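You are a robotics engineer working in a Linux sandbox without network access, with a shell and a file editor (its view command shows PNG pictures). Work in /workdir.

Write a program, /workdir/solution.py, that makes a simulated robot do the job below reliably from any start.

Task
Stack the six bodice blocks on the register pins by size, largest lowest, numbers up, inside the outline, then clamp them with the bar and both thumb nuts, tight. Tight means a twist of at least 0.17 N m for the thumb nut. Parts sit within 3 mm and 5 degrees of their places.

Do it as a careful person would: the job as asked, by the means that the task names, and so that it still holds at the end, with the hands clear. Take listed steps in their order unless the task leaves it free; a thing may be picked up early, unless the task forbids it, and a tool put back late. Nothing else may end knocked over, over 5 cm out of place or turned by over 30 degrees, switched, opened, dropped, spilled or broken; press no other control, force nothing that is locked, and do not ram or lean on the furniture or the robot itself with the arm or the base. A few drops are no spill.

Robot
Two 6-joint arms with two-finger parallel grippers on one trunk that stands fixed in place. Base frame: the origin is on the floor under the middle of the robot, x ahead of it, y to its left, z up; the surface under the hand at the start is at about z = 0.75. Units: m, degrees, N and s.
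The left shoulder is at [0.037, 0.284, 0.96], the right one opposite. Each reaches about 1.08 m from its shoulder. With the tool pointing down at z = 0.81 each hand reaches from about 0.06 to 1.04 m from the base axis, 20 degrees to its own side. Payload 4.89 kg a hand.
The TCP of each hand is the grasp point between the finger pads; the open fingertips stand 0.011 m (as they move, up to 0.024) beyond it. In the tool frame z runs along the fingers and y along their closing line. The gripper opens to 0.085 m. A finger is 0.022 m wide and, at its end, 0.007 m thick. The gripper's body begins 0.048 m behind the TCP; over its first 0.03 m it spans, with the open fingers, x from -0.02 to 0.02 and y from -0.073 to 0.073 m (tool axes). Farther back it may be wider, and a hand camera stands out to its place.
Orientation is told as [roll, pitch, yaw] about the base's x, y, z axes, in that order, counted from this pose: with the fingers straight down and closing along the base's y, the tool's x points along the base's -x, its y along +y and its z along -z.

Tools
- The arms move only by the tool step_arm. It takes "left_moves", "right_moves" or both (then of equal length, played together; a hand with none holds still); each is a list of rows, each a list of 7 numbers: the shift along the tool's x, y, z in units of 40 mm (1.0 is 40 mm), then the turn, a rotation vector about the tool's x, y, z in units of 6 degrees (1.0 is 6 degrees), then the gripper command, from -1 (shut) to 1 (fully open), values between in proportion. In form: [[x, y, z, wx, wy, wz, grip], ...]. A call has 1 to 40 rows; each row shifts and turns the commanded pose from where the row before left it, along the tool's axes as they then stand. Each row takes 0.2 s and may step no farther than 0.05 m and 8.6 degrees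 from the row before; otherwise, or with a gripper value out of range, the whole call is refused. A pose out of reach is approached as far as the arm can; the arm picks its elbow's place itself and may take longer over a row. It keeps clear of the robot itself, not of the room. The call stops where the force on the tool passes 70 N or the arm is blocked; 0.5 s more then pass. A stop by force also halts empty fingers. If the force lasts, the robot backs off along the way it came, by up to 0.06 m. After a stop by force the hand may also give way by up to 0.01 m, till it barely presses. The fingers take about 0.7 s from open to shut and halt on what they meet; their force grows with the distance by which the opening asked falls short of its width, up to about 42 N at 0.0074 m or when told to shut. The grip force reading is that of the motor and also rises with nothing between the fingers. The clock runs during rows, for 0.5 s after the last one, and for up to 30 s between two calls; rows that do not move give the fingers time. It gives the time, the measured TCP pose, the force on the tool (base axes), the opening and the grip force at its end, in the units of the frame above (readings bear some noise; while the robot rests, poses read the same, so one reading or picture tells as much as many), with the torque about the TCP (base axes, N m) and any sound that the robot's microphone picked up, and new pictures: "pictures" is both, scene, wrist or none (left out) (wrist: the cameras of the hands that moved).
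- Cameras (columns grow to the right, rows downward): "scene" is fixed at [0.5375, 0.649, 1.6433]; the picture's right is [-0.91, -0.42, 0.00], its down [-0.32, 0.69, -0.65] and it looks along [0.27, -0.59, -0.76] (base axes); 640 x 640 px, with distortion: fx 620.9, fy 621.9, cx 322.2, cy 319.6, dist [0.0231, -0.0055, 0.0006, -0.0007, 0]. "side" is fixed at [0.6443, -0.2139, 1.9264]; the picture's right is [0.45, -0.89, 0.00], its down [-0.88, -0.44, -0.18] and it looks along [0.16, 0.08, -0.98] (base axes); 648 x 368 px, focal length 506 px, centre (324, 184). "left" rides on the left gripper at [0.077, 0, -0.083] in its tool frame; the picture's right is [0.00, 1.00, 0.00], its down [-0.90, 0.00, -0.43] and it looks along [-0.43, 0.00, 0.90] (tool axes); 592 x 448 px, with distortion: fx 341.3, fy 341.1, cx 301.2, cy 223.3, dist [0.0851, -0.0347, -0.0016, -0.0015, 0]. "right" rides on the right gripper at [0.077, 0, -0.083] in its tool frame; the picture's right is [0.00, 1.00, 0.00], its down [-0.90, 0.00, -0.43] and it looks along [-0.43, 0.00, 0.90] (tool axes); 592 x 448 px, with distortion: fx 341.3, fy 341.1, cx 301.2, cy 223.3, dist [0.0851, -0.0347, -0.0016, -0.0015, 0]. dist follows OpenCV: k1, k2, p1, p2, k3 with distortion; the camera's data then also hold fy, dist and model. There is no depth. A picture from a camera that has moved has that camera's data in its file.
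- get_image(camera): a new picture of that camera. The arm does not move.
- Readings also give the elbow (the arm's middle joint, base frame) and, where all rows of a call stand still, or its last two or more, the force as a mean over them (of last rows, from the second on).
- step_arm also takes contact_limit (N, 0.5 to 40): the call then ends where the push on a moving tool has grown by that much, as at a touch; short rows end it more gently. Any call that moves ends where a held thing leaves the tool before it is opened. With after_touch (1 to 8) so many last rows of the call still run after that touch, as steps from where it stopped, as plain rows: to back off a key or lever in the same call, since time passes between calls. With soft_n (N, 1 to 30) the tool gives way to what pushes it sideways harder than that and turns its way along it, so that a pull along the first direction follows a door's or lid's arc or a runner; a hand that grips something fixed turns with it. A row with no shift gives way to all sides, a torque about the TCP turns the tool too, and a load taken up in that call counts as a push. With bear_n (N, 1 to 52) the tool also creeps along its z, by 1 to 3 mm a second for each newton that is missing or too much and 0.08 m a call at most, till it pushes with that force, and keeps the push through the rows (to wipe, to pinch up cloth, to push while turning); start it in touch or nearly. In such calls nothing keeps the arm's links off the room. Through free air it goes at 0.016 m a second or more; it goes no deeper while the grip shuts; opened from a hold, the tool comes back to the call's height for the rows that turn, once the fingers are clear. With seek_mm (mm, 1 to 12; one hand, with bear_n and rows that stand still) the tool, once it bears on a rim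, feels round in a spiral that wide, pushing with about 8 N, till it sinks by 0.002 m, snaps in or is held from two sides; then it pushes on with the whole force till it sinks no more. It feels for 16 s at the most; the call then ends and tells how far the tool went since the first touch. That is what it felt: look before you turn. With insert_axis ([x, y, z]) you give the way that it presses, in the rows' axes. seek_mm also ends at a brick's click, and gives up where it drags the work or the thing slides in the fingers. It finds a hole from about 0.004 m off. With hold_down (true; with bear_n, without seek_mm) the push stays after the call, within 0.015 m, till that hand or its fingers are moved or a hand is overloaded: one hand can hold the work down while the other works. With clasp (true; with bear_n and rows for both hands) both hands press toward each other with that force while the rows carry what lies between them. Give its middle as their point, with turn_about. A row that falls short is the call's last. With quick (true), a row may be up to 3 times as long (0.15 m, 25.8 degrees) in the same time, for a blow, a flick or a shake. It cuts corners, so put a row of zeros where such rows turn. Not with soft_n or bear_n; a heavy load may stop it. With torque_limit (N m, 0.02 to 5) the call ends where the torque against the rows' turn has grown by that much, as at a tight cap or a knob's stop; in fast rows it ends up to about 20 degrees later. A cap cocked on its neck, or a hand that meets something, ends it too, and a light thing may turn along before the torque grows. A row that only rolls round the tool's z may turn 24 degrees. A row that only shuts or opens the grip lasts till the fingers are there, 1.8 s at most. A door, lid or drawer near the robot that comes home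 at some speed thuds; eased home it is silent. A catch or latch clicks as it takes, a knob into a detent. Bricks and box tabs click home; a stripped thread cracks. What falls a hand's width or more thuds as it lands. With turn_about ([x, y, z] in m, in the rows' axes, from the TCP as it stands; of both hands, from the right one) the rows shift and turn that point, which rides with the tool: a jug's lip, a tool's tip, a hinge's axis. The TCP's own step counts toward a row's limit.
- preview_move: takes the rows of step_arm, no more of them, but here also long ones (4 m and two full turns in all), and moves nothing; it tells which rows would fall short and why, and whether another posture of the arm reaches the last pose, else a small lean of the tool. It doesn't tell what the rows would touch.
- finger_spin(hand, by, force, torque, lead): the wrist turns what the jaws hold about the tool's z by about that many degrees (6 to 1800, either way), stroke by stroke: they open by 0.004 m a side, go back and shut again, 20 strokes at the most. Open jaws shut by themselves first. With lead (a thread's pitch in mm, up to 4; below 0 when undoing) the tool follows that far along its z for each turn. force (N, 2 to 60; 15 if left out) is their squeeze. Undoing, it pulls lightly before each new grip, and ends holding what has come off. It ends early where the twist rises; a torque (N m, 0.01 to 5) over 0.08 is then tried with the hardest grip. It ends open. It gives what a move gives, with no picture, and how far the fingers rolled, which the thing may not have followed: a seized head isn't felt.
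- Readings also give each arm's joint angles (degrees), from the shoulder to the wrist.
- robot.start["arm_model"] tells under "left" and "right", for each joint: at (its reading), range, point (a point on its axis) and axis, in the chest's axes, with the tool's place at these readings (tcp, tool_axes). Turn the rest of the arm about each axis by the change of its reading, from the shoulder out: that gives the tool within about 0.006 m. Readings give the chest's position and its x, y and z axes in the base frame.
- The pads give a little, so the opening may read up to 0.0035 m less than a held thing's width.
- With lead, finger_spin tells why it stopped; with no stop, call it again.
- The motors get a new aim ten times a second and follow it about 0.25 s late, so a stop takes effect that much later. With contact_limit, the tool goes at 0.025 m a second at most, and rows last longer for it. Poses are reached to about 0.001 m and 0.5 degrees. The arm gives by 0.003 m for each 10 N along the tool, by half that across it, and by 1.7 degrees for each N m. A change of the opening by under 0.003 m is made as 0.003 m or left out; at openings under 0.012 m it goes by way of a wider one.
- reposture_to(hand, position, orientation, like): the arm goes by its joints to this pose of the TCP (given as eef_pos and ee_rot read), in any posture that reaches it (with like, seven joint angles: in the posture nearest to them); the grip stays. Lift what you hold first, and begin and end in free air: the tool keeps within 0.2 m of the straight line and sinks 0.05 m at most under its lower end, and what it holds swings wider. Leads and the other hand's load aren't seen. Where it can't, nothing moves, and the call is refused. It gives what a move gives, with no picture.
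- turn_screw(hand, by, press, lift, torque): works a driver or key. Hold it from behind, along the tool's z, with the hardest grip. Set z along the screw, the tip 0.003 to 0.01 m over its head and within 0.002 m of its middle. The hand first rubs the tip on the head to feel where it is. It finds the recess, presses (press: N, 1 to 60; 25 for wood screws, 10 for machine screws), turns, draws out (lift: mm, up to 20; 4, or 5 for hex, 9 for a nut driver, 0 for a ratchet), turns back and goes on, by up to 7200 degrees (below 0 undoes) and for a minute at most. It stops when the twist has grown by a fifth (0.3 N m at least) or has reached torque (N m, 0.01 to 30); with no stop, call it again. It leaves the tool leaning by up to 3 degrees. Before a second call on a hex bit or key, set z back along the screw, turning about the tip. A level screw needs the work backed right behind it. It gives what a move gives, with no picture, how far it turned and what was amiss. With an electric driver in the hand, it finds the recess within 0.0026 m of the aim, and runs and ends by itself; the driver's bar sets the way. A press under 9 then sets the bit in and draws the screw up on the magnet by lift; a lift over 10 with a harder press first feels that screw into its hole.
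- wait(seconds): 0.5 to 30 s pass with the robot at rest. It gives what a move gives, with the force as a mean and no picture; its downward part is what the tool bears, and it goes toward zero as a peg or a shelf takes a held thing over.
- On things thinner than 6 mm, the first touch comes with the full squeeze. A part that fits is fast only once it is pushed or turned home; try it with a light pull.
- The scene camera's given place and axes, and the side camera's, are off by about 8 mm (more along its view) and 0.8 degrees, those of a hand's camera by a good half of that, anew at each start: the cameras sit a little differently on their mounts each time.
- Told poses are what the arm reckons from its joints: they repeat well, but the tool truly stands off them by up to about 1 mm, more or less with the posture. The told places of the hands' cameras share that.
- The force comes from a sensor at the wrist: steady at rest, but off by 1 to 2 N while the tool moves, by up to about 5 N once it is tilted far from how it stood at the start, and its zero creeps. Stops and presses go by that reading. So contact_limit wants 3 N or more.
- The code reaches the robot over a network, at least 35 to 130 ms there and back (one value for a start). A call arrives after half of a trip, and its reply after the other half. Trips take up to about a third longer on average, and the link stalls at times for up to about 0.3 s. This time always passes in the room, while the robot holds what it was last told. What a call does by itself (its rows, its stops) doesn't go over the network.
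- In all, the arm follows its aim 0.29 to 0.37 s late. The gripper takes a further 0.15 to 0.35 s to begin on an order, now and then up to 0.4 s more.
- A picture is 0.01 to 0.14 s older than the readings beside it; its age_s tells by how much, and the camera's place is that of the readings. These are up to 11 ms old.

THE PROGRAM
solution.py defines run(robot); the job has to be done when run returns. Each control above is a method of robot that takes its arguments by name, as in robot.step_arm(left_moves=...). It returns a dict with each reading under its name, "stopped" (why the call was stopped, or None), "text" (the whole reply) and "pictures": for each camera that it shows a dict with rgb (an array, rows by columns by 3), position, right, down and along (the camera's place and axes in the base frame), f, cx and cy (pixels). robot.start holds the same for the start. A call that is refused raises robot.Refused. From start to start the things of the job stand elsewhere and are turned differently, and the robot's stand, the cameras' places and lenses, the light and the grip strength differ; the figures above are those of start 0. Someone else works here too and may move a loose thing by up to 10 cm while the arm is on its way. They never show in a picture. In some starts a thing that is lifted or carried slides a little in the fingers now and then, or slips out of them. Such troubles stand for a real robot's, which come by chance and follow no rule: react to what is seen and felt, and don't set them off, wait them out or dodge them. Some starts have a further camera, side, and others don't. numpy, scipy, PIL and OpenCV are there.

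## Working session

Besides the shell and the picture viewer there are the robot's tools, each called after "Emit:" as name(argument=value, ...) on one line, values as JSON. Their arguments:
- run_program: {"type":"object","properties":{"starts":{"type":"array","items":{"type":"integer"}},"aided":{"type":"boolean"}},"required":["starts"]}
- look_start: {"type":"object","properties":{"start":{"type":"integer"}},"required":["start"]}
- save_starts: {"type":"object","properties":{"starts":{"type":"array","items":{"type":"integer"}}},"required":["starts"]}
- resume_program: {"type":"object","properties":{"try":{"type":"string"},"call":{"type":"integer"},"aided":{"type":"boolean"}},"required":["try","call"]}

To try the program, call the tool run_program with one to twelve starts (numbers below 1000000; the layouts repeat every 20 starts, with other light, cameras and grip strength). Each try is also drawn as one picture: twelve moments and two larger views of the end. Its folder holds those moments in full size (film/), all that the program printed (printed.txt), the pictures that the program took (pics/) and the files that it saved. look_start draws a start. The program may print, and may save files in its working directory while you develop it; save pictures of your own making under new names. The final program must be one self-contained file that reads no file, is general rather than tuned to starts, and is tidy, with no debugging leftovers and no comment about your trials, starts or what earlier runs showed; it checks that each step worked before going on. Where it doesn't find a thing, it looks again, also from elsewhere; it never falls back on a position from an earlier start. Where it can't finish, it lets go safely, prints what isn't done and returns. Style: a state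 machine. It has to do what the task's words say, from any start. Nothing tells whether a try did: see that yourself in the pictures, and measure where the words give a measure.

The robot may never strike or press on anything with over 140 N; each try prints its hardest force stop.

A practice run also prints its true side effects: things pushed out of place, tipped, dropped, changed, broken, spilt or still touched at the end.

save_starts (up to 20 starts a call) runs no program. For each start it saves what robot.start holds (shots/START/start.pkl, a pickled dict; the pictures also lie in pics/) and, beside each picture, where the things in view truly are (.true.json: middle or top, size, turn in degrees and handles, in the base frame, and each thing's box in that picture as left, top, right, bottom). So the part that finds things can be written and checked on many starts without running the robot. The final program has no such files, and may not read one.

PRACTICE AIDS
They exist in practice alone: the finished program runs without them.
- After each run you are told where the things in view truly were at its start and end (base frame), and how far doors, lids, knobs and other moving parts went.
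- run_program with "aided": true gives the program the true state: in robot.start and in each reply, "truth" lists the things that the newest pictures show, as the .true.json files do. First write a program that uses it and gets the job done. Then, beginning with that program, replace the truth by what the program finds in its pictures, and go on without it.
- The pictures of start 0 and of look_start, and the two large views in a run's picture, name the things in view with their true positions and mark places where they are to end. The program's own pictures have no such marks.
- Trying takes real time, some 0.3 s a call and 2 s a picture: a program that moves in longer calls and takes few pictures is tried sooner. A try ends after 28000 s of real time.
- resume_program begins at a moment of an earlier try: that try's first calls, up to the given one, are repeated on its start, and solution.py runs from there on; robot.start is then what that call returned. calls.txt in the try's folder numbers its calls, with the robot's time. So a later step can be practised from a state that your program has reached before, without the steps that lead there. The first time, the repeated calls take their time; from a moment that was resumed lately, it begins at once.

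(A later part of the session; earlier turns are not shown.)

```bash
cd /workdir && cat dev/p1_geometry.py dev/p2_vision.py
```

```text
"""Stacks six graded bodice blocks on the register pins and clamps them with the bar and two nuts.

Everything is found with the hand cameras, which are first calibrated on whatever texture they see.
The work itself is the state machine in Job. Lengths are in metres, angles in degrees, and poses are
4 x 4 matrices in the base frame.
"""
import functools
import itertools
from collections import Counter, namedtuple
from enum import Enum, auto
from typing import NamedTuple

import cv2
import numpy as np
from scipy.optimize import least_squares
from scipy.spatial.transform import Rotation

MM = 0.001
UP = np.array([0.0, 0.0, 1.0])
TABLE_Z = 0.75
BOARD_Z = TABLE_Z + 9 * MM


# ---------------------------------------------------------------------------------------------
# Poses
# ---------------------------------------------------------------------------------------------

def pose(position=(0, 0, 0), rpy=(0, 0, 0)):
    T = np.eye(4)
    T[:3, :3] = Rotation.from_euler("xyz", rpy, degrees=True).as_matrix()
    T[:3, 3] = position
    return T


TOOL_DOWN = np.diag([-1.0, 1.0, -1.0, 1.0])


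def tool_pose(position, rpy):
    return pose(position, rpy) @ TOOL_DOWN


def inv(T):
    return np.linalg.inv(T)


def apply(T, points):
    return np.asarray(points) @ T[:3, :3].T + T[:3, 3]


def shifted(T, offset):
    moved = T.copy()
    moved[:3, 3] += offset
    return moved


def raised(T, height):
    """T lifted to this height, unless it is higher already."""
    return shifted(T, UP * max(0.0, height - T[2, 3]))


def backed(T, length):
    """The tool pose T drawn back along its fingers."""
    return shifted(T, -length * T[:3, 2])


def nudged(T, change):
    """T shifted by change[:3] and turned about its own origin by the rotation vector change[3:]."""
    moved = shifted(T, change[:3])
    moved[:3, :3] = Rotation.from_rotvec(change[3:]).as_matrix() @ T[:3, :3]
    return moved


def difference(A, B):
    """The change that nudges B into A."""
    return np.r_[A[:3, 3] - B[:3, 3], Rotation.from_matrix(A[:3, :3] @ B[:3, :3].T).as_rotvec()]


def distance(A, B):
    """How far two poses are apart: (metres, degrees)."""
    change = difference(A, B)
    return np.linalg.norm(change[:3]), np.degrees(np.linalg.norm(change[3:]))


def gap(A, B):
    """The horizontal distance between two poses."""
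    return np.linalg.norm(A[:2, 3] - B[:2, 3])


def yaw_of(T):
    return np.degrees(np.arctan2(T[1, 0], T[0, 0]))


def tilt_of(T):
    return np.degrees(np.arccos(np.clip(T[2, 2], -1, 1)))


def levelled(T):
    return pose(T[:3, 3], (0, 0, yaw_of(T)))


def unit(v):
    return v / np.maximum(np.linalg.norm(v, axis=-1, keepdims=True), 1e-12)


def wrap(angle):
    return (angle + 180) % 360 - 180


# ---------------------------------------------------------------------------------------------
# The hand
# ---------------------------------------------------------------------------------------------

FULL_OPENING = 85 * MM
HALF_PAD = 11 * MM
CAMERA_PLACE = np.array([77, 0, -83]) * MM
PLAY, LEAST_PLAY = 14 * MM, 7 * MM
AWKWARD = 60


class Grip(NamedTuple):
    """A way to hold a part."""
    cost: float             # how awkward it is
    tool: np.ndarray        # the tool's pose in the part's frame
    width: float
    play: float = PLAY      # how much wider the fingers open

    @property
    def opening(self):
        return min(self.width + self.play, FULL_OPENING)

    @property
    def room(self):
        """The room that the hand takes as it shuts or lets go."""
        return np.vstack([hand_points(self.opening), hand_points(self.width)])


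def fingertip(opening):
    """How far the fingertips stand beyond the TCP at this opening."""
    return np.interp(opening / MM, [0, 16, 24, 32, 45, 60.5, 70.3, 85.3],
                     [23.7, 24, 23.6, 23.2, 21.5, 18.8, 16, 10.8]) * MM


def finger_hulls(opening):
    """Point clouds in the tool frame whose convex hulls cover the two fingers."""
    half, tip = opening / 2, fingertip(opening)
    sections = [(tip, 0.012, half - 0.001, half + 0.009), (tip - 0.03, 0.014, half - 0.001, half + 0.016),
                (tip - 0.04, 0.02, half - 0.001, half + 0.03), (-0.05, 0.02, min(half, 0.012), 0.07)]
    rings = [[(x, y, z) for x in (-dx, dx) for y in (y0, y1)] for z, dx, y0, y1 in sections]
    return [np.array(a + b) * [1, side, 1] for a, b in zip(rings, rings[1:]) for side in (-1, 1)]


def fingertips(opening):
    """The two polygons of the fingers' ends, in the tool frame."""
    half, tip = opening / 2 / MM, fingertip(opening)
    return [np.c_[rectangle(-11, side * half, 11, side * (half + 7)), np.full(4, tip)] for side in (-1, 1)]


@functools.lru_cache(maxsize=None)
def hand_points(opening):
    """Points that fill the fingers, the gripper's body and the camera, in the tool frame."""
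    def fill(spacing, *box):
        axes = [np.linspace(a, b, 2 + int((b - a) / spacing)) for a, b in zip(box[::2], box[1::2])]
        return np.array(list(itertools.product(*axes))) * MM

    half, tip = opening / 2 / MM, fingertip(opening) / MM
    points = np.vstack([fill(3, -11, 11, half, half + 7, tip - 15, tip),
                        fill(6, -12, 12, half, half + 14, tip - 35, tip - 15),
                        fill(10, -20, 20, 0, half + 30, -48, tip - 42),
                        fill(10, -38, 38, 0, 73, -110, -55),
                        fill(10, 40, 112, 0, 28, -120, -68)])
    return np.vstack([points, points * [1, -1, 1]])


def lean_of(tools):
    """By what angle tool poses are off pointing straight down."""
    return np.degrees(np.arccos(np.clip(-tools[..., 2, 2], -1, 1)))


# ---------------------------------------------------------------------------------------------
# The parts. Each has its origin on its top face, midway between its holes or pins, with z up.
# edges(eye) gives the points, tangents and kinds of the edges to be seen from that eye point.
# ---------------------------------------------------------------------------------------------

RIM, CREASE, FOOT, LINE, HOLE, PIN, END = range(7)
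BRIGHTER_INSIDE = np.array([0, 1, -1, 0, -1, 0, 0])
PINS = np.array([[0, -27, 0], [0, 27, 0]]) * MM
PIN_HEIGHT = 54 * MM
PIN_RADIUS = 3 * MM


def trace(corners, z=0.0, spacing=2.5 * MM):
    """Points and tangents along a closed polygon."""
    points, tangents = [], []
    for a, b in zip(corners, np.roll(corners, -1, axis=0)):
        n = max(1, int(np.linalg.norm(b - a) / spacing))
        for share in (np.arange(n) + 1) / (n + 1):
            points.append([*(a + share * (b - a)), z])
            tangents.append([*unit(b - a), 0])
    return np.array(points), np.array(tangents)


def circle(centre, radius, n):
    angle = 2 * np.pi * np.arange(n) / n
    cos, sin = np.cos(angle), np.sin(angle)
    return centre + radius * np.c_[cos, sin, 0 * cos], np.c_[-sin, cos, 0 * cos]


def flanks(centre, radius, heights, eye):
    """The two outline edges of an upright cylinder."""
    to_eye = eye[:2] - centre[:2]
    bearing = np.arctan2(to_eye[1], to_eye[0])
    half = np.arccos(min(1.0, radius / max(np.linalg.norm(to_eye), 1e-9)))
    points = [centre + [radius * np.cos(a), radius * np.sin(a), z]
              for a in (bearing - half, bearing + half) for z in heights]
    return np.array(points), np.tile(UP, (len(points), 1))


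def gather(*groups):
    return (np.vstack([g[0] for g in groups]), np.vstack([g[1] for g in groups]),
            np.concatenate([np.full(len(g[0]), g[2]) for g in groups]))


def rectangle(x0, y0, x1, y1):
    return np.array([[x0, y0], [x1, y0], [x1, y1], [x0, y1]]) * MM


# The room taken by one of the battens that a flat part lies on at first.
Batten = namedtuple("Batten", "outline thickness", defaults=[8 * MM])


# Where the pads can span a flat part: the points on its edge that they meet, by how many millimetres they
# may slide along from there, and how awkward that is.
Span = namedtuple("Span", "left right slides cost")


class Slab:
    """A flat part with a polygon for its outline and, given their radius, two holes for the pins."""
    sides = [np.eye(4)]     # its poses with each of the faces up that can be told apart

    def __init__(self, name, outline, thickness, hole_radius=None):
        self.name, self.outline, self.thickness = name, outline, thickness
        self.rim = trace(outline)
        self.holes = [circle(pin, hole_radius, 16) + (HOLE,) for pin in PINS if hole_radius]
        self.middle = np.r_[(outline.min(0) + outline.max(0)) / 2, -thickness / 2]

    def edges(self, eye):
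        if eye[2] < -self.thickness / 2:
            points, tangents, kinds = self.edges(eye * [1, 1, -1] - self.thickness * UP)
            return points * [1, 1, -1] - self.thickness * UP, -tangents, kinds
        points, tangents = self.rim
        sight = eye - points
        wall = np.sum(np.cross(tangents, UP) * sight, axis=1) * self.thickness / np.sum(sight ** 2, axis=1)
        rim, crease, foot = wall < 0.001, wall > 0.008, wall >= 0.001
        return gather((points[rim], tangents[rim], RIM), (points[crease], tangents[crease], CREASE),
                      (points[foot] - UP * self.thickness, tangents[foot], FOOT), *self.holes)

    def pattern(self, side):
        points, tangents, _ = gather(trace(self.outline, spacing=5 * MM) + (RIM,),
                                     *[(p[::4], t[::4], k) for p, t, k in self.holes])
        return apply(side, points), tangents @ side[:3, :3].T

    def grips(self):
        """Grips across the spans. The pads reach 3 mm past the underside, or fall short of that."""
        for span, turn, pitch, roll in itertools.product(self.spans, (90, -90), range(-24, 25, 4), range(-21, 22, 7)):
            across = np.subtract(span.right, span.left)
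            frame = pose([*(span.left + across / 2), 0], (0, 0, np.degrees(np.arctan2(across[1], across[0]))))
            width, slope = np.linalg.norm(across), abs(np.sin(np.radians(pitch)))
            for slide, short in itertools.product(span.slides, (0, 2, 4, 5, 6)):
                depth = self.thickness + (3 - short) * MM - HALF_PAD * slope
                surest = depth - min(abs(slide), 6) * MM * slope
                if surest > 2.5 * MM:
                    point = [0, slide * MM, -depth - width / 2 * abs(np.sin(np.radians(roll)))]
                    tool = backed(tool_pose(point, (roll, pitch, turn)), fingertip(width))
                    tool = tool @ pose(apply(inv(tool), self.middle * UP) * [0, 1, 0]) if roll else tool
                    cost = abs(pitch) + 1.5 * abs(roll) + abs(slide) + short + 3 * max(0, 7 - surest / MM) ** 2
                    yield Grip(span.cost + cost, frame @ tool, width)


class Block(Slab):
    SHAPE = np.array([[0, 0], [0.45, 0], [0.897, 0.019], [0.997, 0.558], [0.878, 0.583], [0.787, 0.638],
                      [0.748, 0.718], [0.767, 0.82], [0.848, 0.927], [0.398, 0.997], [0.373, 0.929],
                      [0.299, 0.877], [0.165, 0.841], [0, 0.831]])
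    usual_z = BOARD_Z + 14 * MM
    battens = [Batten(rectangle(-9, -27, 20, -15)), Batten(rectangle(-9, 25, 20, 37))]

    def __init__(self, size, hue):
        self.hue = hue
        grade = (size - 8) / 2
        outline = self.SHAPE * [45 + 3 * grade, 98 + 4 * grade] - [16 + 0.74 * grade, 40.75 + 1.42 * grade]
        super().__init__(f"block {size}", outline * MM, 6 * MM, 3.45 * MM)
        self.sides = [np.eye(4), pose((2 * self.middle[0], 0, -self.thickness), (0, 180, 0))]
        bust, chest, shoulder = self.outline[0] + np.ptp(self.outline, axis=0) * [
            [(0, 0.56), (1, 0.56)], [(0, 0.75), (0.79, 0.75)], [(0.38, 1), (0.865, 0.925)]]
        self.spans = [Span(*bust, (0, 6, -6, -14, -22, -30, -38), 0), Span(*chest, (0,), 30),
                      Span(*shoulder, (-1, 2), AWKWARD)]

    def grips(self):
        """Each grip from the numbered side has its mirror image from the other one."""
        mirror = pose(-self.thickness * UP) @ np.diag([1, 1, -1, 1])
        for grip in super().grips():
            yield grip
            yield grip._replace(tool=mirror @ grip.tool @ np.diag([1, -1, 1, 1]))


class Bar(Slab):
    hue = None
    usual_z = BOARD_Z + 16 * MM
    battens = [Batten(rectangle(-5, -26, 5, -12)), Batten(rectangle(-5, 12, 5, 26))]
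    spans = [Span((-8 * MM, 0), (8 * MM, 0), (0, 6, -6), 0)]

    def __init__(self):
        super().__init__("clamp bar", rectangle(-7.8, -36.8, 7.8, 36.8), 8 * MM, 3.75 * MM)
        self.flank = trace(rectangle(-4, -36.8, 4, 36.8), spacing=1.9 * MM)
        self.sides = [np.eye(4), pose((-4 * MM, 0, -7.8 * MM), (0, -90, 0))]

    def edges(self, eye):
        """Standing on a flank, the bar shows only the other one: its faces mirror what is around."""
        if abs(eye[0]) < 1.2 * abs(eye[2]):
            return super().edges(eye)
        points, tangents = self.flank
        frame = pose(rpy=(0, 0, 180 * (eye[0] < 0))) @ inv(self.sides[1])
        return apply(frame, points), tangents @ frame[:3, :3].T, np.where(abs(tangents[:, 0]) > 0.5, END, RIM)

    def pattern(self, side):
        return super().pattern(side) if side is self.sides[0] else self.flank

    def grips(self):
        """Also grips by the ends, with which a bar on its side can be turned."""
        yield from super().grips()
        length = 74 * MM
        for turn, pitch, beyond in itertools.product((0, 180), range(-135, 136, 15), (6, 3, 0, -3)):
            tool = backed(tool_pose(self.middle, (0, pitch, turn)), fingertip(length) - beyond * MM)
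            yield Grip(40 + abs(pitch) / 3 - 3 * beyond, tool, length)


class Plate:
    """The register plate with its drawn outline and its two pins."""
    name = "register plate"
    sides = [np.eye(4)]
    thickness = 16 * MM
    usual_z = TABLE_Z + thickness
    outline = rectangle(-54.8, -71.8, 74.8, 77.8)
    middle = np.r_[outline.mean(0), -thickness / 2]
    DRAWING = np.array([[-21.7, -50.5], [6.7, -50.5], [34.9, -48.1], [41.2, 18.0], [33.4, 21.1], [27.9, 27.8],
                        [25.4, 37.4], [26.6, 49.4], [31.7, 63.3], [3.5, 71.7], [1.7, 63.2], [-2.7, 57.1],
                        [-10.9, 52.8], [-21.7, 51.5]]) * MM

    def __init__(self, loaded=False, top_pins=(0, 1)):
        self.loaded, self.top_pins = loaded, top_pins
        self.rim = trace(self.outline, -1.2 * MM, 5 * MM)
        self.drawing = trace(self.DRAWING)

    def edges(self, eye):
        def facing(points, tangents):
            return np.sum(np.cross(tangents, UP) * (eye - points), axis=1) / eye[2]

        far = facing(*self.rim) < 0
        bare = facing(*self.drawing) > (-0.1 if self.loaded else -np.inf)
        pins = [flanks(PINS[i], PIN_RADIUS, np.arange(45, 53) * MM, eye) + (PIN,) for i in self.top_pins]
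        return gather((self.rim[0][far], self.rim[1][far], RIM),
                      (self.drawing[0][bare], self.drawing[1][bare], LINE), *pins)

    def pattern(self, _side):
        return gather(trace(self.outline, spacing=12 * MM) + (RIM,), trace(self.DRAWING, spacing=7 * MM) + (LINE,))[:2]
< truncated lines 365-545 >
...tance)[:120]:
                tools.append([view_a.tool, view_b.tool])
                rays.append([rays_a[m.queryIdx], rays_b[m.trainIdx]])
    if len(rays) < 150:
        return None
    tools, rays = np.array(tools), np.array(rays)

    def meetings(change):
        """By what angle each pair of rays misses, and how high it meets."""
        cameras = tools @ nudged(mount, change)
        a, b = np.einsum("nkij,nkj->kni", cameras[..., :3, :3], rays)
        base, normal = cameras[:, 1, :3, 3] - cameras[:, 0, :3, 3], np.cross(a, b)
        depths = [np.sum(np.cross(base, ray) * normal, axis=1) / np.sum(normal ** 2, axis=1) for ray in (b, a)]
        return np.sum(base * unit(normal), axis=1) / np.hypot(*depths), cameras[:, 0, 2, 3] + depths[0] * a[:, 2]

    change = np.zeros(6)
    miss, height = meetings(change)
    good = (abs(miss) < 0.1) & (abs(height - TABLE_Z - 0.02) < 0.07)
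    for scale in (0.01, 0.003, 0.001):
        change = least_squares(lambda c: meetings(c)[0][good], change, loss="cauchy", f_scale=scale, x_scale=MM).x
    agreed = np.sum(good & (abs(meetings(change)[0]) < 0.002))
    if agreed < max(120, 0.4 * good.sum()) or np.linalg.norm(change[:3]) > 0.03:
        return None
    return nudged(mount, change)


def find_edges(view, mask, part, T, reach):
    """Looks across each of the part's visible edges, up to reach pixels, for an edge in the picture.

    Gives the model points, the edges' normals in the picture, the pixels found, their contrast, the
    kinds of the edges, and the share of the part that is in sight."""
    local, tangents, kinds = part.edges(apply(inv(T), view.eye))
    pixels = view.project(apply(T, local))
    along = unit(view.project(apply(T, local + 0.2 * MM * tangents)) - pixels)
    seen = view.sample(mask, pixels[None], cv2.INTER_NEAREST)[0] > 0
    if not seen.any():
        return None
    local, pixels, along, kinds = local[seen], pixels[seen], along[seen], kinds[seen]
    normals = along[:, ::-1] * [1, -1]
    offsets = np.arange(-reach - 2.5, reach + 2.6, 0.5)
    line = pixels[:, None] + offsets[:, None] * normals[:, None]
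    profile = sum(view.sample(view.lab, line + side * along[:, None]) for side in (-1, 0, 1)) / 3
    step = profile[:, 6:-2] - profile[:, 2:-6]
    # Walls are darker than the top only while the part lies level.
    brighter = BRIGHTER_INSIDE[kinds] * ((kinds == HOLE) | (abs(T[2, 2]) > 0.975))
    step = np.linalg.norm(step, axis=2) * np.where(step[..., 0] * brighter[:, None] < -2, 0.1, 1)
    ridge = profile[:, 4:-4, 0] - (profile[:, 8:, 0] + profile[:, :-8, 0]) / 2
    response = np.where((kinds == LINE)[:, None], ridge, step)
    before, here, after = response[:, :-2], response[:, 1:-1], response[:, 2:]
    offsets = offsets[5:-5]
    peaks = np.where((here >= before) & (here > after), np.maximum(here, 0), 0)
    best = np.argmax(np.sqrt(peaks) * np.exp(-0.5 * (offsets / reach) ** 2), axis=1)
    rows = np.arange(len(best))
    a, b, c = before[rows, best], here[rows, best], after[rows, best]
    offset = offsets[best] + 0.25 * np.clip((c - a) / np.maximum(2 * b - a - c, 1e-6), -1, 1)
    return local, normals, pixels + offset[:, None] * normals, peaks[rows, best], kinds, seen.mean()


class Fit:
    """A part's pose, and how far the pictures bear it out: all its edges (support), those round its upper face,
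    those of its holes, pins or ends, and its edges in the picture that agrees least (worst). All run from 0 to 1."""

    def __init__(self, part, T, support=0.0, face=0.0, holes=0.0, worst=0.0, shares=(0.0,)):
        """shares tells how much of the part each picture shows."""
        self.part, self.pose = part, T
        self.support, self.holes, self.worst, self.in_sight = support, holes, worst, max(shares)
        self.score = 0.7 * support + 0.3 * holes
        self.likeness = (0.6 * face + 0.25 * holes + 0.15 * worst) * min(1.0, 0.4 + 0.7 * np.mean(shares))
        self.sure = support > 0.55 and worst > 0.4


def fit(part, T, views, slack=(5, 5, 3), reach=8, hidden=(), polish=True):
    """Fits the part's pose to the edges in the views, starting from T.

    slack tells how uncertain T is: (sideways in mm, in height in mm, in tilt in degrees). reach tells how
    many pixels from T's edges the search for them begins."""
    start = T
    sigma = np.r_[np.array([slack[0], slack[0], slack[1]]) * MM, np.radians([slack[2], slack[2], 10])]
    masks = [view.uncovered(hidden) for view in views]

    def measure(reach):
        found = [(view, find_edges(view, mask, part, T, reach)) for view, mask in zip(views, masks)]
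        return [(view, edges) for view, edges in found if edges]

    def misses(T):
        return np.concatenate([np.sum((view.project(apply(T, e[0])) - e[2]) * e[1], axis=1) for view, e in found])

    for reach in [r for r in (16, 12, 8, 5, 3) if r <= reach] + [2, 2] * polish:
        found = measure(reach)
        if not found:
            return Fit(part, start)
        trust = np.clip(np.concatenate([e[3] for _, e in found]) / 8, 0, 1)
        slope = np.array([misses(nudged(T, 1e-5 * axis)) - misses(T) for axis in np.eye(6)]).T / 1e-5
        for width in (0.6 * reach, 0.35 * reach, 0.2 * reach):
            miss = misses(T)
            weight = trust / (1 + (miss / width) ** 2) ** 2 / max(1.0, width) ** 2
            normal = slope.T @ (slope * weight[:, None]) + np.diag(sigma ** -2)
            T = nudged(T, -np.linalg.solve(normal, slope.T @ (weight * miss) + difference(T, start) / sigma ** 2))
    found = measure(2)
    if not found:
        return Fit(part, start)
    contrast, kinds = (np.concatenate([e[i] for _, e in found]) for i in (3, 4))
    borne = np.clip(contrast / 2 - 1, 0, 1) * np.exp(-0.5 * (misses(T) / 0.8) ** 2)
    face, holes = (borne[some].sum() / max(8, some.sum()) for some in (kinds <= CREASE, kinds >= HOLE))
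    by_view = np.split(borne, np.cumsum([len(e[0]) for _, e in found]))
    worst = min((share.mean() for share in by_view if len(share) >= 15), default=0.0)
    shares = [e[5] for _, e in found] + [0.0] * (len(views) - len(found))
    return Fit(part, T, borne.mean(), face, holes, worst, shares)


def best_fit(part, starts, views, slack=(5, 5, 5), reach=8, hidden=()):
    """The fit from the first of these poses, unless one from another is plainly better."""
    def merit(found):
        return found.score - 0.003 * tilt_of(inv(starts[0]) @ found.pose) ** 0.9

    first = fit(part, starts[0], views, slack, reach, hidden)
    if first.score > 0.78 or len(starts) == 1:
        return first
    best = max((fit(part, T, views, slack, reach, hidden) for T in starts[1:]), key=merit)
    return best if merit(best) > merit(first) + 0.03 else first


def climb(found, views):
    """Improves the fit of a part that may lean any way, by trying it tipped and shifted every way."""
    part = found.part
    pitches = (-90, -45, -20, 20, 45, 90) if part is BAR else (-35, -18, -7, 7, 18, 35)
    for _ in range(3):
        starts = [tipped(part, found.pose, roll, pitch) for roll in (-12, 0, 12) for pitch in pitches]
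        starts += [shifted(found.pose, shift) for shift in 5 * MM * np.vstack([np.eye(3), -np.eye(3), np.zeros(3)])]
        best = max((fit(part, T, views, (8, 8, 10)) for T in starts), key=lambda f: f.likeness)
        if best.likeness < found.likeness + 0.015:
            return max(found, best, key=lambda f: f.likeness)
        found = best
    return found


def guesses(part, side, view, count, hidden=(), near=None):
    """Level poses with this side up at which the part's outline best matches the picture's edge directions:
    anywhere at its usual height, or else round the point near and at the height of that."""
    z, (height, width) = part.usual_z if near is None else near[2], view.clear.shape
    ground = view.on_plane([(0, 0), (width, 0), (0, height), (width, height)], z)[:, :2]
    middle, half = (view.eye[:2], 0.36) if near is None else (near[:2], 0.2)
    low, high = np.maximum(ground.min(0), middle - half), np.minimum(ground.max(0), middle + half)
    if np.any(high - low < 0.05):
        return []
    grid = np.stack(np.meshgrid(*map(np.arange, low, high, (MM, MM))), axis=-1)
    pixels = view.project(np.insert(grid, 2, z - 2 * MM, axis=-1))
    lab, clear = view.sample(view.lab, pixels), view.sample(view.uncovered(hidden, 9), pixels, cv2.INTER_NEAREST)
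    tensor = np.sum((cv2.Sobel(lab, -1, 1, 0) + 1j * cv2.Sobel(lab, -1, 0, 1)) ** 2, axis=2) / 64
    tensor *= cv2.erode(clear, np.ones((3, 3))) / (abs(tensor) + 12)
    bins, pad = 12, 56
    field = [cv2.GaussianBlur(np.real(tensor * np.exp(-2j * np.pi * k / bins)).astype(np.float32), (0, 0), 1.6)
             for k in range(bins)]
    field = [np.pad(f[::2, ::2], pad) for f in field]
    rows, columns = clear[::2, ::2].shape
    points, tangents = part.pattern(side)
    best, best_yaw = np.zeros((2, rows, columns), np.float32)
    for yaw in range(0, 180 if part is BAR else 360, 5):
        cells = np.rint(apply(pose(rpy=(0, 0, yaw)), points)[:, :2] / (2 * MM)).astype(int) + pad
        normal = np.degrees(np.arctan2(tangents[:, 1], tangents[:, 0])) + yaw + 90
        score = np.zeros_like(best)
        for (x, y), k in zip(cells, np.rint(normal / 180 * bins).astype(int) % bins):
            score += field[k][y:y + rows, x:x + columns]
        best_yaw[score > best] = yaw
        np.maximum(best, score, out=best)
    found = []
    for _ in range(count):
        y, x = np.unravel_index(np.argmax(best), best.shape)
        if best[y, x] < 0.12 * len(points):
            break
        found.append(pose([*grid[2 * y, 2 * x], z], (0, 0, best_yaw[y, x])) @ side)
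        cv2.circle(best, (int(x), int(y)), 6, 0, -1)
    return found


def face_colour(part, T, view, hidden=()):
    """The lightness, chroma and hue of the face that a flat part at T turns to the camera. None if it is hidden."""
    points, _, kinds = part.edges(apply(inv(T), view.eye))
    points = points[kinds <= CREASE]
    points = apply(T, 0.7 * points + 0.3 * points.mean(axis=0))
    points = points[view.shows(points, hidden)]
    if len(points) < 10:
        return None
    light, a, b, _ = np.median(view.sample(view.lab, view.project(points)[None])[0], axis=0)
    return light, np.hypot(a, b), np.degrees(np.arctan2(b, a))


def colour_fits(part, T, view, hidden=()):
    """False where the face plainly has another colour than this part. Glare may bleach any of them to white."""
    colour = part in LAYERS and face_colour(part, T, view, hidden)
    if not colour:
        return True
    light, chroma, hue = colour
    if chroma < 22:
        return light > 40 if part.hue is None else chroma > 10 or light > 48
    return part.hue is not None and abs(wrap(hue - part.hue)) < 20


def search(parts, views, last_seen, hidden=()):
    """Finds flat parts that lie about level, within STRAY of the poses at which they were last seen.
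    Where several fit one place, the best fit takes it."""
    def sightings(part, side, view):
        for T in guesses(part, side, view, 3, hidden):
            found = fit(part, T, [view], (5, 1 if part is PLATE else 6, 0.5), 5, hidden, polish=False)
            if found.in_sight > 0.5 and found.score > 0.5 and (found.holes > 0.3 or part is PLATE):
                if gap(T, last_seen.get(part, T)) < STRAY and colour_fits(part, found.pose, view, hidden):
                    yield found

    chosen = {}
    for face in (0, 1):
        missing = [part for part in parts if part not in chosen and face < len(part.sides)]
        fits = [found for part in missing for view in views for found in sightings(part, part.sides[face], view)]
        for found in sorted(fits, key=lambda f: -f.score - 0.3 * f.in_sight):
            place = centre(found.part, found.pose)
            if found.part not in chosen and all(np.linalg.norm(place - centre(*p)) > 0.02 for p in chosen.items()):
                chosen[found.part] = found.pose
    return chosen


def brass_spots(view, hidden=()):
    """Patches of brass that have the size of a nut: (place if it lies on the table, convex outline)."""
    clear = view.uncovered(hidden)
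    mask = cv2.morphologyEx((view.brass > 0.6) * clear, cv2.MORPH_OPEN, np.ones((3, 3)))
    mask = cv2.morphologyEx(mask, cv2.MORPH_CLOSE, np.ones((5, 5)))
    spots = []
    for contour in cv2.findContours(mask, cv2.RETR_EXTERNAL, cv2.CHAIN_APPROX_NONE)[0]:
        hull = cv2.convexHull(contour)
        moments = cv2.moments(hull)
        if moments["m00"] < 80:
            continue
        pixel = np.array([moments["m10"], moments["m01"]]) / moments["m00"]
        place = view.on_plane(pixel, NUT.usual_z)[0]
        across = unit(view.rays(hull[:, 0])) * np.linalg.norm(place - view.eye)
        length = np.linalg.norm(across[:, None] - across, axis=2).max()
        filled = cv2.contourArea(contour) / (np.pi * cv2.minEnclosingCircle(hull)[1] ** 2)
        if 18 * MM < length < 32 * MM and filled > 0.3:
            spots.append((place, hull))
    return spots


def nut_overlap(T, view, hidden=()):
    """How well the outline of a nut at T covers the brass around it in the picture, from 0 to 1."""
    drawn, around = np.zeros((2, *view.clear.shape), np.uint8)
    for radius, depth in ((NUT.radius, NUT.head), (NUT.collar, NUT.thickness)):
        ring = circle(0, radius, 24)[0]
        pixels = view.project(apply(T, np.vstack([ring, ring - depth * UP])))
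        cv2.fillConvexPoly(drawn, cv2.convexHull(np.rint(pixels).astype(np.int32)), 1)
    clear = cv2.dilate(drawn, np.ones((17, 17)), dst=around) & view.uncovered(hidden) > 0
    drawn, brass = drawn[clear] > 0, view.brass[clear] > 0.5
    return np.sum(drawn & brass) / max(np.sum(drawn | brass), 1)


def fit_nut(place, views, hidden=()):
    """The pose of the nut near this place, however it lies, from two or more views. None if there is none."""
    sightings = []
    for view in views:
        spots = [spot for spot, _ in brass_spots(view, hidden) if np.linalg.norm((spot - place)[:2]) < 0.02]
        if spots:
            sightings.append((view.eye, unit(min(spots, key=lambda s: np.linalg.norm(s - place)) - view.eye)))
    if not sightings:
        return None
    across = [np.eye(3) - np.outer(ray, ray) for _, ray in sightings]
    middle = np.linalg.solve(sum(across) + 0.01 * np.outer(UP, UP),
                             sum(a @ eye for a, (eye, _) in zip(across, sightings)) + 0.01 * NUT.usual_z * UP)
    leans = [(0, 0), (180, 0)] + list(itertools.product((25, 50, 75, 100, 130), range(0, 360, 30)))
    fits = [fit(NUT, pose(middle, (0, tilt, bearing)) @ pose(-NUT.middle), views, (4, 4, 20), 5, hidden, False)
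            for tilt, bearing in leans]
    fits = [fit(NUT, f.pose, views, (4, 4, 20), 3, hidden) for f in sorted(fits, key=lambda f: -f.score)[:8]]

    def merit(found):
        lies_flat = abs(found.pose[2, 2]) > 0.98
        return found.score + np.mean([nut_overlap(found.pose, view, hidden) for view in views]) + 0.06 * lies_flat

    return max(fits, key=merit)
```

```bash
cd /workdir && sed -n 360,448p dev/p1_geometry.py; sed -n 1,100p dev/p2_vision.py
```

```text
        return gather((self.rim[0][far], self.rim[1][far], RIM),
                      (self.drawing[0][bare], self.drawing[1][bare], LINE), *pins)

    def pattern(self, _side):
        return gather(trace(self.outline, spacing=12 * MM) + (RIM,), trace(self.DRAWING, spacing=7 * MM) + (LINE,))[:2]


class Nut:
    """A thumb nut: a knurled head on a narrower collar."""
    thickness, head, radius, collar, bore = np.array([14, 9.5, 11.45, 7, 3]) * MM
    width, pitch, entry = np.array([24, 1, 4]) * MM
    usual_z = BOARD_Z + 5 * MM
    middle = np.array([0, 0, -head / 2])
    outline = circle(0, radius, 12)[0][:, :2]

    def __init__(self, name, pin):
        self.name, self.pin = name, pin

    def grips(self):
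        """Grips on the head from all sides. One that shows the camera only its face hides how it leans."""
        head = np.linspace(0, -self.head, 10)[:, None] * UP
        turns = [pose(rpy=(0, 0, turn)) for turn in range(0, 360, 15)]
        for pitch, aside, beyond in itertools.product(np.arange(-180, 180, 7.5), (0, -4, 4, -8, 8), (6, 4.5, 3, 1.5)):
            tool = tool_pose(self.middle, (0, pitch, 0)) @ pose((aside * MM, 0, beyond * MM - fingertip(self.width)))
            x, _, z = apply(inv(tool), head).T
            missed = np.sum((abs(x) > HALF_PAD - 1.5 * MM) | (z > fingertip(self.width) - 0.5 * MM))
            slant = np.degrees(np.arccos(abs(unit(apply(tool, CAMERA_PLACE))[2])))
            cost = min(abs(pitch), 50) ** 2 / 60 + 2 * missed + abs(aside) + beyond / 2 + 2 * max(0, 28 - slant)
            if missed <= 5:
                yield from (Grip(cost, turn @ tool, self.width) for turn in turns)

    def inside(self, points, margin=0.3 * MM):
        r, z = np.linalg.norm(points[..., :2], axis=-1), points[..., 2]
        return (z < -margin) & (((z > margin - self.head) & (r < self.radius - margin))
                                | ((z > margin - self.thickness) & (r < self.collar - margin)))

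    def edges(self, eye):
        axis = np.zeros(3)
        bore, around = circle(axis, self.bore, 14)
        points, tangents, kinds = gather(
            circle(axis, self.radius, 36) + (RIM,),
            circle(-UP * self.head, self.radius, 36) + (RIM,),
            circle(-UP * self.thickness, self.collar, 20) + (RIM,),
            (bore, around, HOLE),
            (bore - UP * self.thickness, -around, HOLE),
            flanks(axis, self.radius, np.array([-2, -4, -6, -8]) * MM, eye) + (RIM,),
            flanks(axis, self.collar, np.array([-11.3, -12.7]) * MM, eye) + (RIM,))
        steps = np.array([1, 2, 3, 5, 7, 10, 14, 18, 22])[:, None, None] * MM
        seen = ~self.inside(points + steps * unit(eye - points)).any(axis=0)
        if np.hypot(*eye[:2]) < 0.25 * abs(eye[2]):
            seen &= tangents[:, 2] == 0
        return points[seen], tangents[seen], kinds[seen]


BLOCKS = [Block(size, hue) for size, hue in ((18, 147), (16, 280), (14, 31), (12, 58), (10, 93), (8, None))]
BAR, PLATE = Bar(), Plate()
BOARD = Slab("parts board", rectangle(-140, -105, 140, 105), BOARD_Z - TABLE_Z)
LAYERS = BLOCKS + [BAR]
NUTS = [Nut("first thumb nut", 0), Nut("second thumb nut", 1)]
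NUT = NUTS[0]


def seat_height(part):
    """How high the top of a layer lies above the plate when it is in its place."""
    return sum(layer.thickness for layer in LAYERS[:LAYERS.index(part) + 1])


def centre(part, T):
    return apply(T, part.middle)


def tipped(part, T, roll, pitch):
    return T @ pose(part.middle, (roll, pitch, 0)) @ pose(-part.middle)


def alike(part, T):
    """The poses that are as good as T, the most upright first: the bar's two faces are the same."""
    return sorted([T, tipped(part, T, 0, 180)], key=tilt_of) if part is BAR else [T]


def corners(part, T):
    """The top and the bottom ring of a part's outline."""
    return [apply(T, np.c_[part.outline, np.full(len(part.outline), z)]) for z in (0, -part.thickness)]


def faces(part, T):
    """The polygons of a part's top and walls, which together cover it from any side."""
    top, bottom = corners(part, T)
    return [top, *np.stack([top, np.roll(top, 1, axis=0), np.roll(bottom, 1, axis=0), bottom], axis=1)]


# ---------------------------------------------------------------------------------------------
# Seeing
# ---------------------------------------------------------------------------------------------

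STRAY = 0.25    # how far a part may get from where it was, if it is moved or falls


class View:
    """One picture of a hand camera, with the pose of the tool when it was taken."""

    def __init__(self, picture, tool, opening, mount):
        self.rgb = np.ascontiguousarray(picture["rgb"])
        smooth = cv2.GaussianBlur(self.rgb.astype(np.float32), (0, 0), 0.7)
        red, green, blue = cv2.split(smooth)
        self.brass = np.clip(((green - blue) / (red + 15) - 0.28) / 0.16, 0, 1)
        self.lab = np.dstack([cv2.cvtColor(smooth / 255, cv2.COLOR_RGB2Lab), 15 * self.brass])
        self.focal = np.array([picture["f"], picture.get("fy", picture["f"])])
        self.centre = np.array([picture["cx"], picture["cy"]])
        self.dist = np.array(picture.get("dist", np.zeros(5)), float)
        self.tool, self.opening, self.carried = tool, opening, ()
        self.set_mount(mount)

    def set_mount(self, mount):
        self.camera = self.tool @ mount
        self.eye = self.camera[:3, 3]
        self.clear = np.ones(self.rgb.shape[:2], np.uint8)
        for hull in finger_hulls(self.opening):
            pixels = self.project(apply(self.tool, hull)).astype(np.int32)
            cv2.fillConvexPoly(self.clear, cv2.convexHull(pixels), 0)

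    def cover(self, carried):
        """Tells which (part, pose) pairs the hand carried in front of the camera."""
        self.carried = carried

    def project(self, points):
        local = (points - self.eye) @ self.camera[:3, :3]
        depth = np.maximum(local[..., 2], 1e-3)
        x, y = local[..., 0] / depth, local[..., 1] / depth
        k1, k2, p1, p2, k3 = self.dist
        r2 = np.minimum(x * x + y * y, 1.6)
        gain = 1 + r2 * (k1 + r2 * (k2 + r2 * k3))
        x, y = np.clip(x, -9, 9), np.clip(y, -9, 9)
        return np.stack([x * gain + 2 * p1 * x * y + p2 * (r2 + 2 * x * x),
                         y * gain + 2 * p2 * x * y + p1 * (r2 + 2 * y * y)], axis=-1) * self.focal + self.centre

    def rays(self, pixels):
        """Directions of pixels in the camera's own frame."""
        flat = (np.asarray(pixels, float).reshape(-1, 1, 2) - self.centre) / self.focal
        flat = cv2.undistortPoints(flat, np.eye(3), self.dist).reshape(-1, 2)
        return np.c_[flat, np.ones(len(flat))]

    def on_plane(self, pixels, z):
        rays = self.rays(pixels) @ self.camera[:3, :3].T
        return self.eye + rays * ((z - self.eye[2]) / np.minimum(rays[:, 2], -0.05))[:, None]

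    @staticmethod
    def sample(image, pixels, mode=cv2.INTER_LINEAR):
        """The image's values at a two-dimensional array of pixels; 0 outside it."""
        return cv2.remap(image, pixels.astype(np.float32), None, mode)

    def uncovered(self, things=(), margin=5):
        """The mask of pixels hidden neither by the fingers nor by these (part, pose) pairs."""
        mask = self.clear.copy()
        for part, T in [*things, *self.carried]:
            for face in faces(part, T):
                cv2.fillPoly(mask, [np.rint(self.project(face)).astype(np.int32)], 0)
        return cv2.erode(mask, np.ones((margin, margin)), borderValue=0)

    def shows(self, points, things=()):
        return self.sample(self.uncovered(things), self.project(points)[None], cv2.INTER_NEAREST)[0] > 0


def told_mount(picture, tool):
    camera = np.eye(4)
    axes = np.array([picture["right"], picture["down"], picture["along"]], float).T
    camera[:3, :3] = Rotation.from_matrix(axes).as_matrix()
    camera[:3, 3] = picture["position"]
    return inv(tool) @ camera


def calibrate(views, mount):
    """The camera's true place on the tool: the one at which rays to like features meet. None if unsure."""
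    sift = cv2.SIFT_create(nfeatures=900, contrastThreshold=0.015)
    features = []
    for view in views:
        keys, codes = sift.detectAndCompute(cv2.cvtColor(view.rgb, cv2.COLOR_RGB2GRAY), view.uncovered(margin=41))
        if len(keys) > 1:
            # SIFT counts its pixels a quarter off.
            features.append((view, view.rays(np.array([k.pt for k in keys]) - 0.25), codes))
    tools, rays = [], []
    for (view_a, rays_a, codes_a), (view_b, rays_b, codes_b) in itertools.combinations(features, 2):
        if np.linalg.norm(view_a.eye - view_b.eye) > 0.04:
            matches = [m for m, rival in cv2.BFMatcher().knnMatch(codes_a, codes_b, k=2)
                       if m.distance < 0.7 * rival.distance]
            for m in sorted(matches, key=lambda m: m.distance)[:120]:
                tools.append([view_a.tool, view_b.tool])
                rays.append([rays_a[m.queryIdx], rays_b[m.trainIdx]])
    if len(rays) < 150:
```

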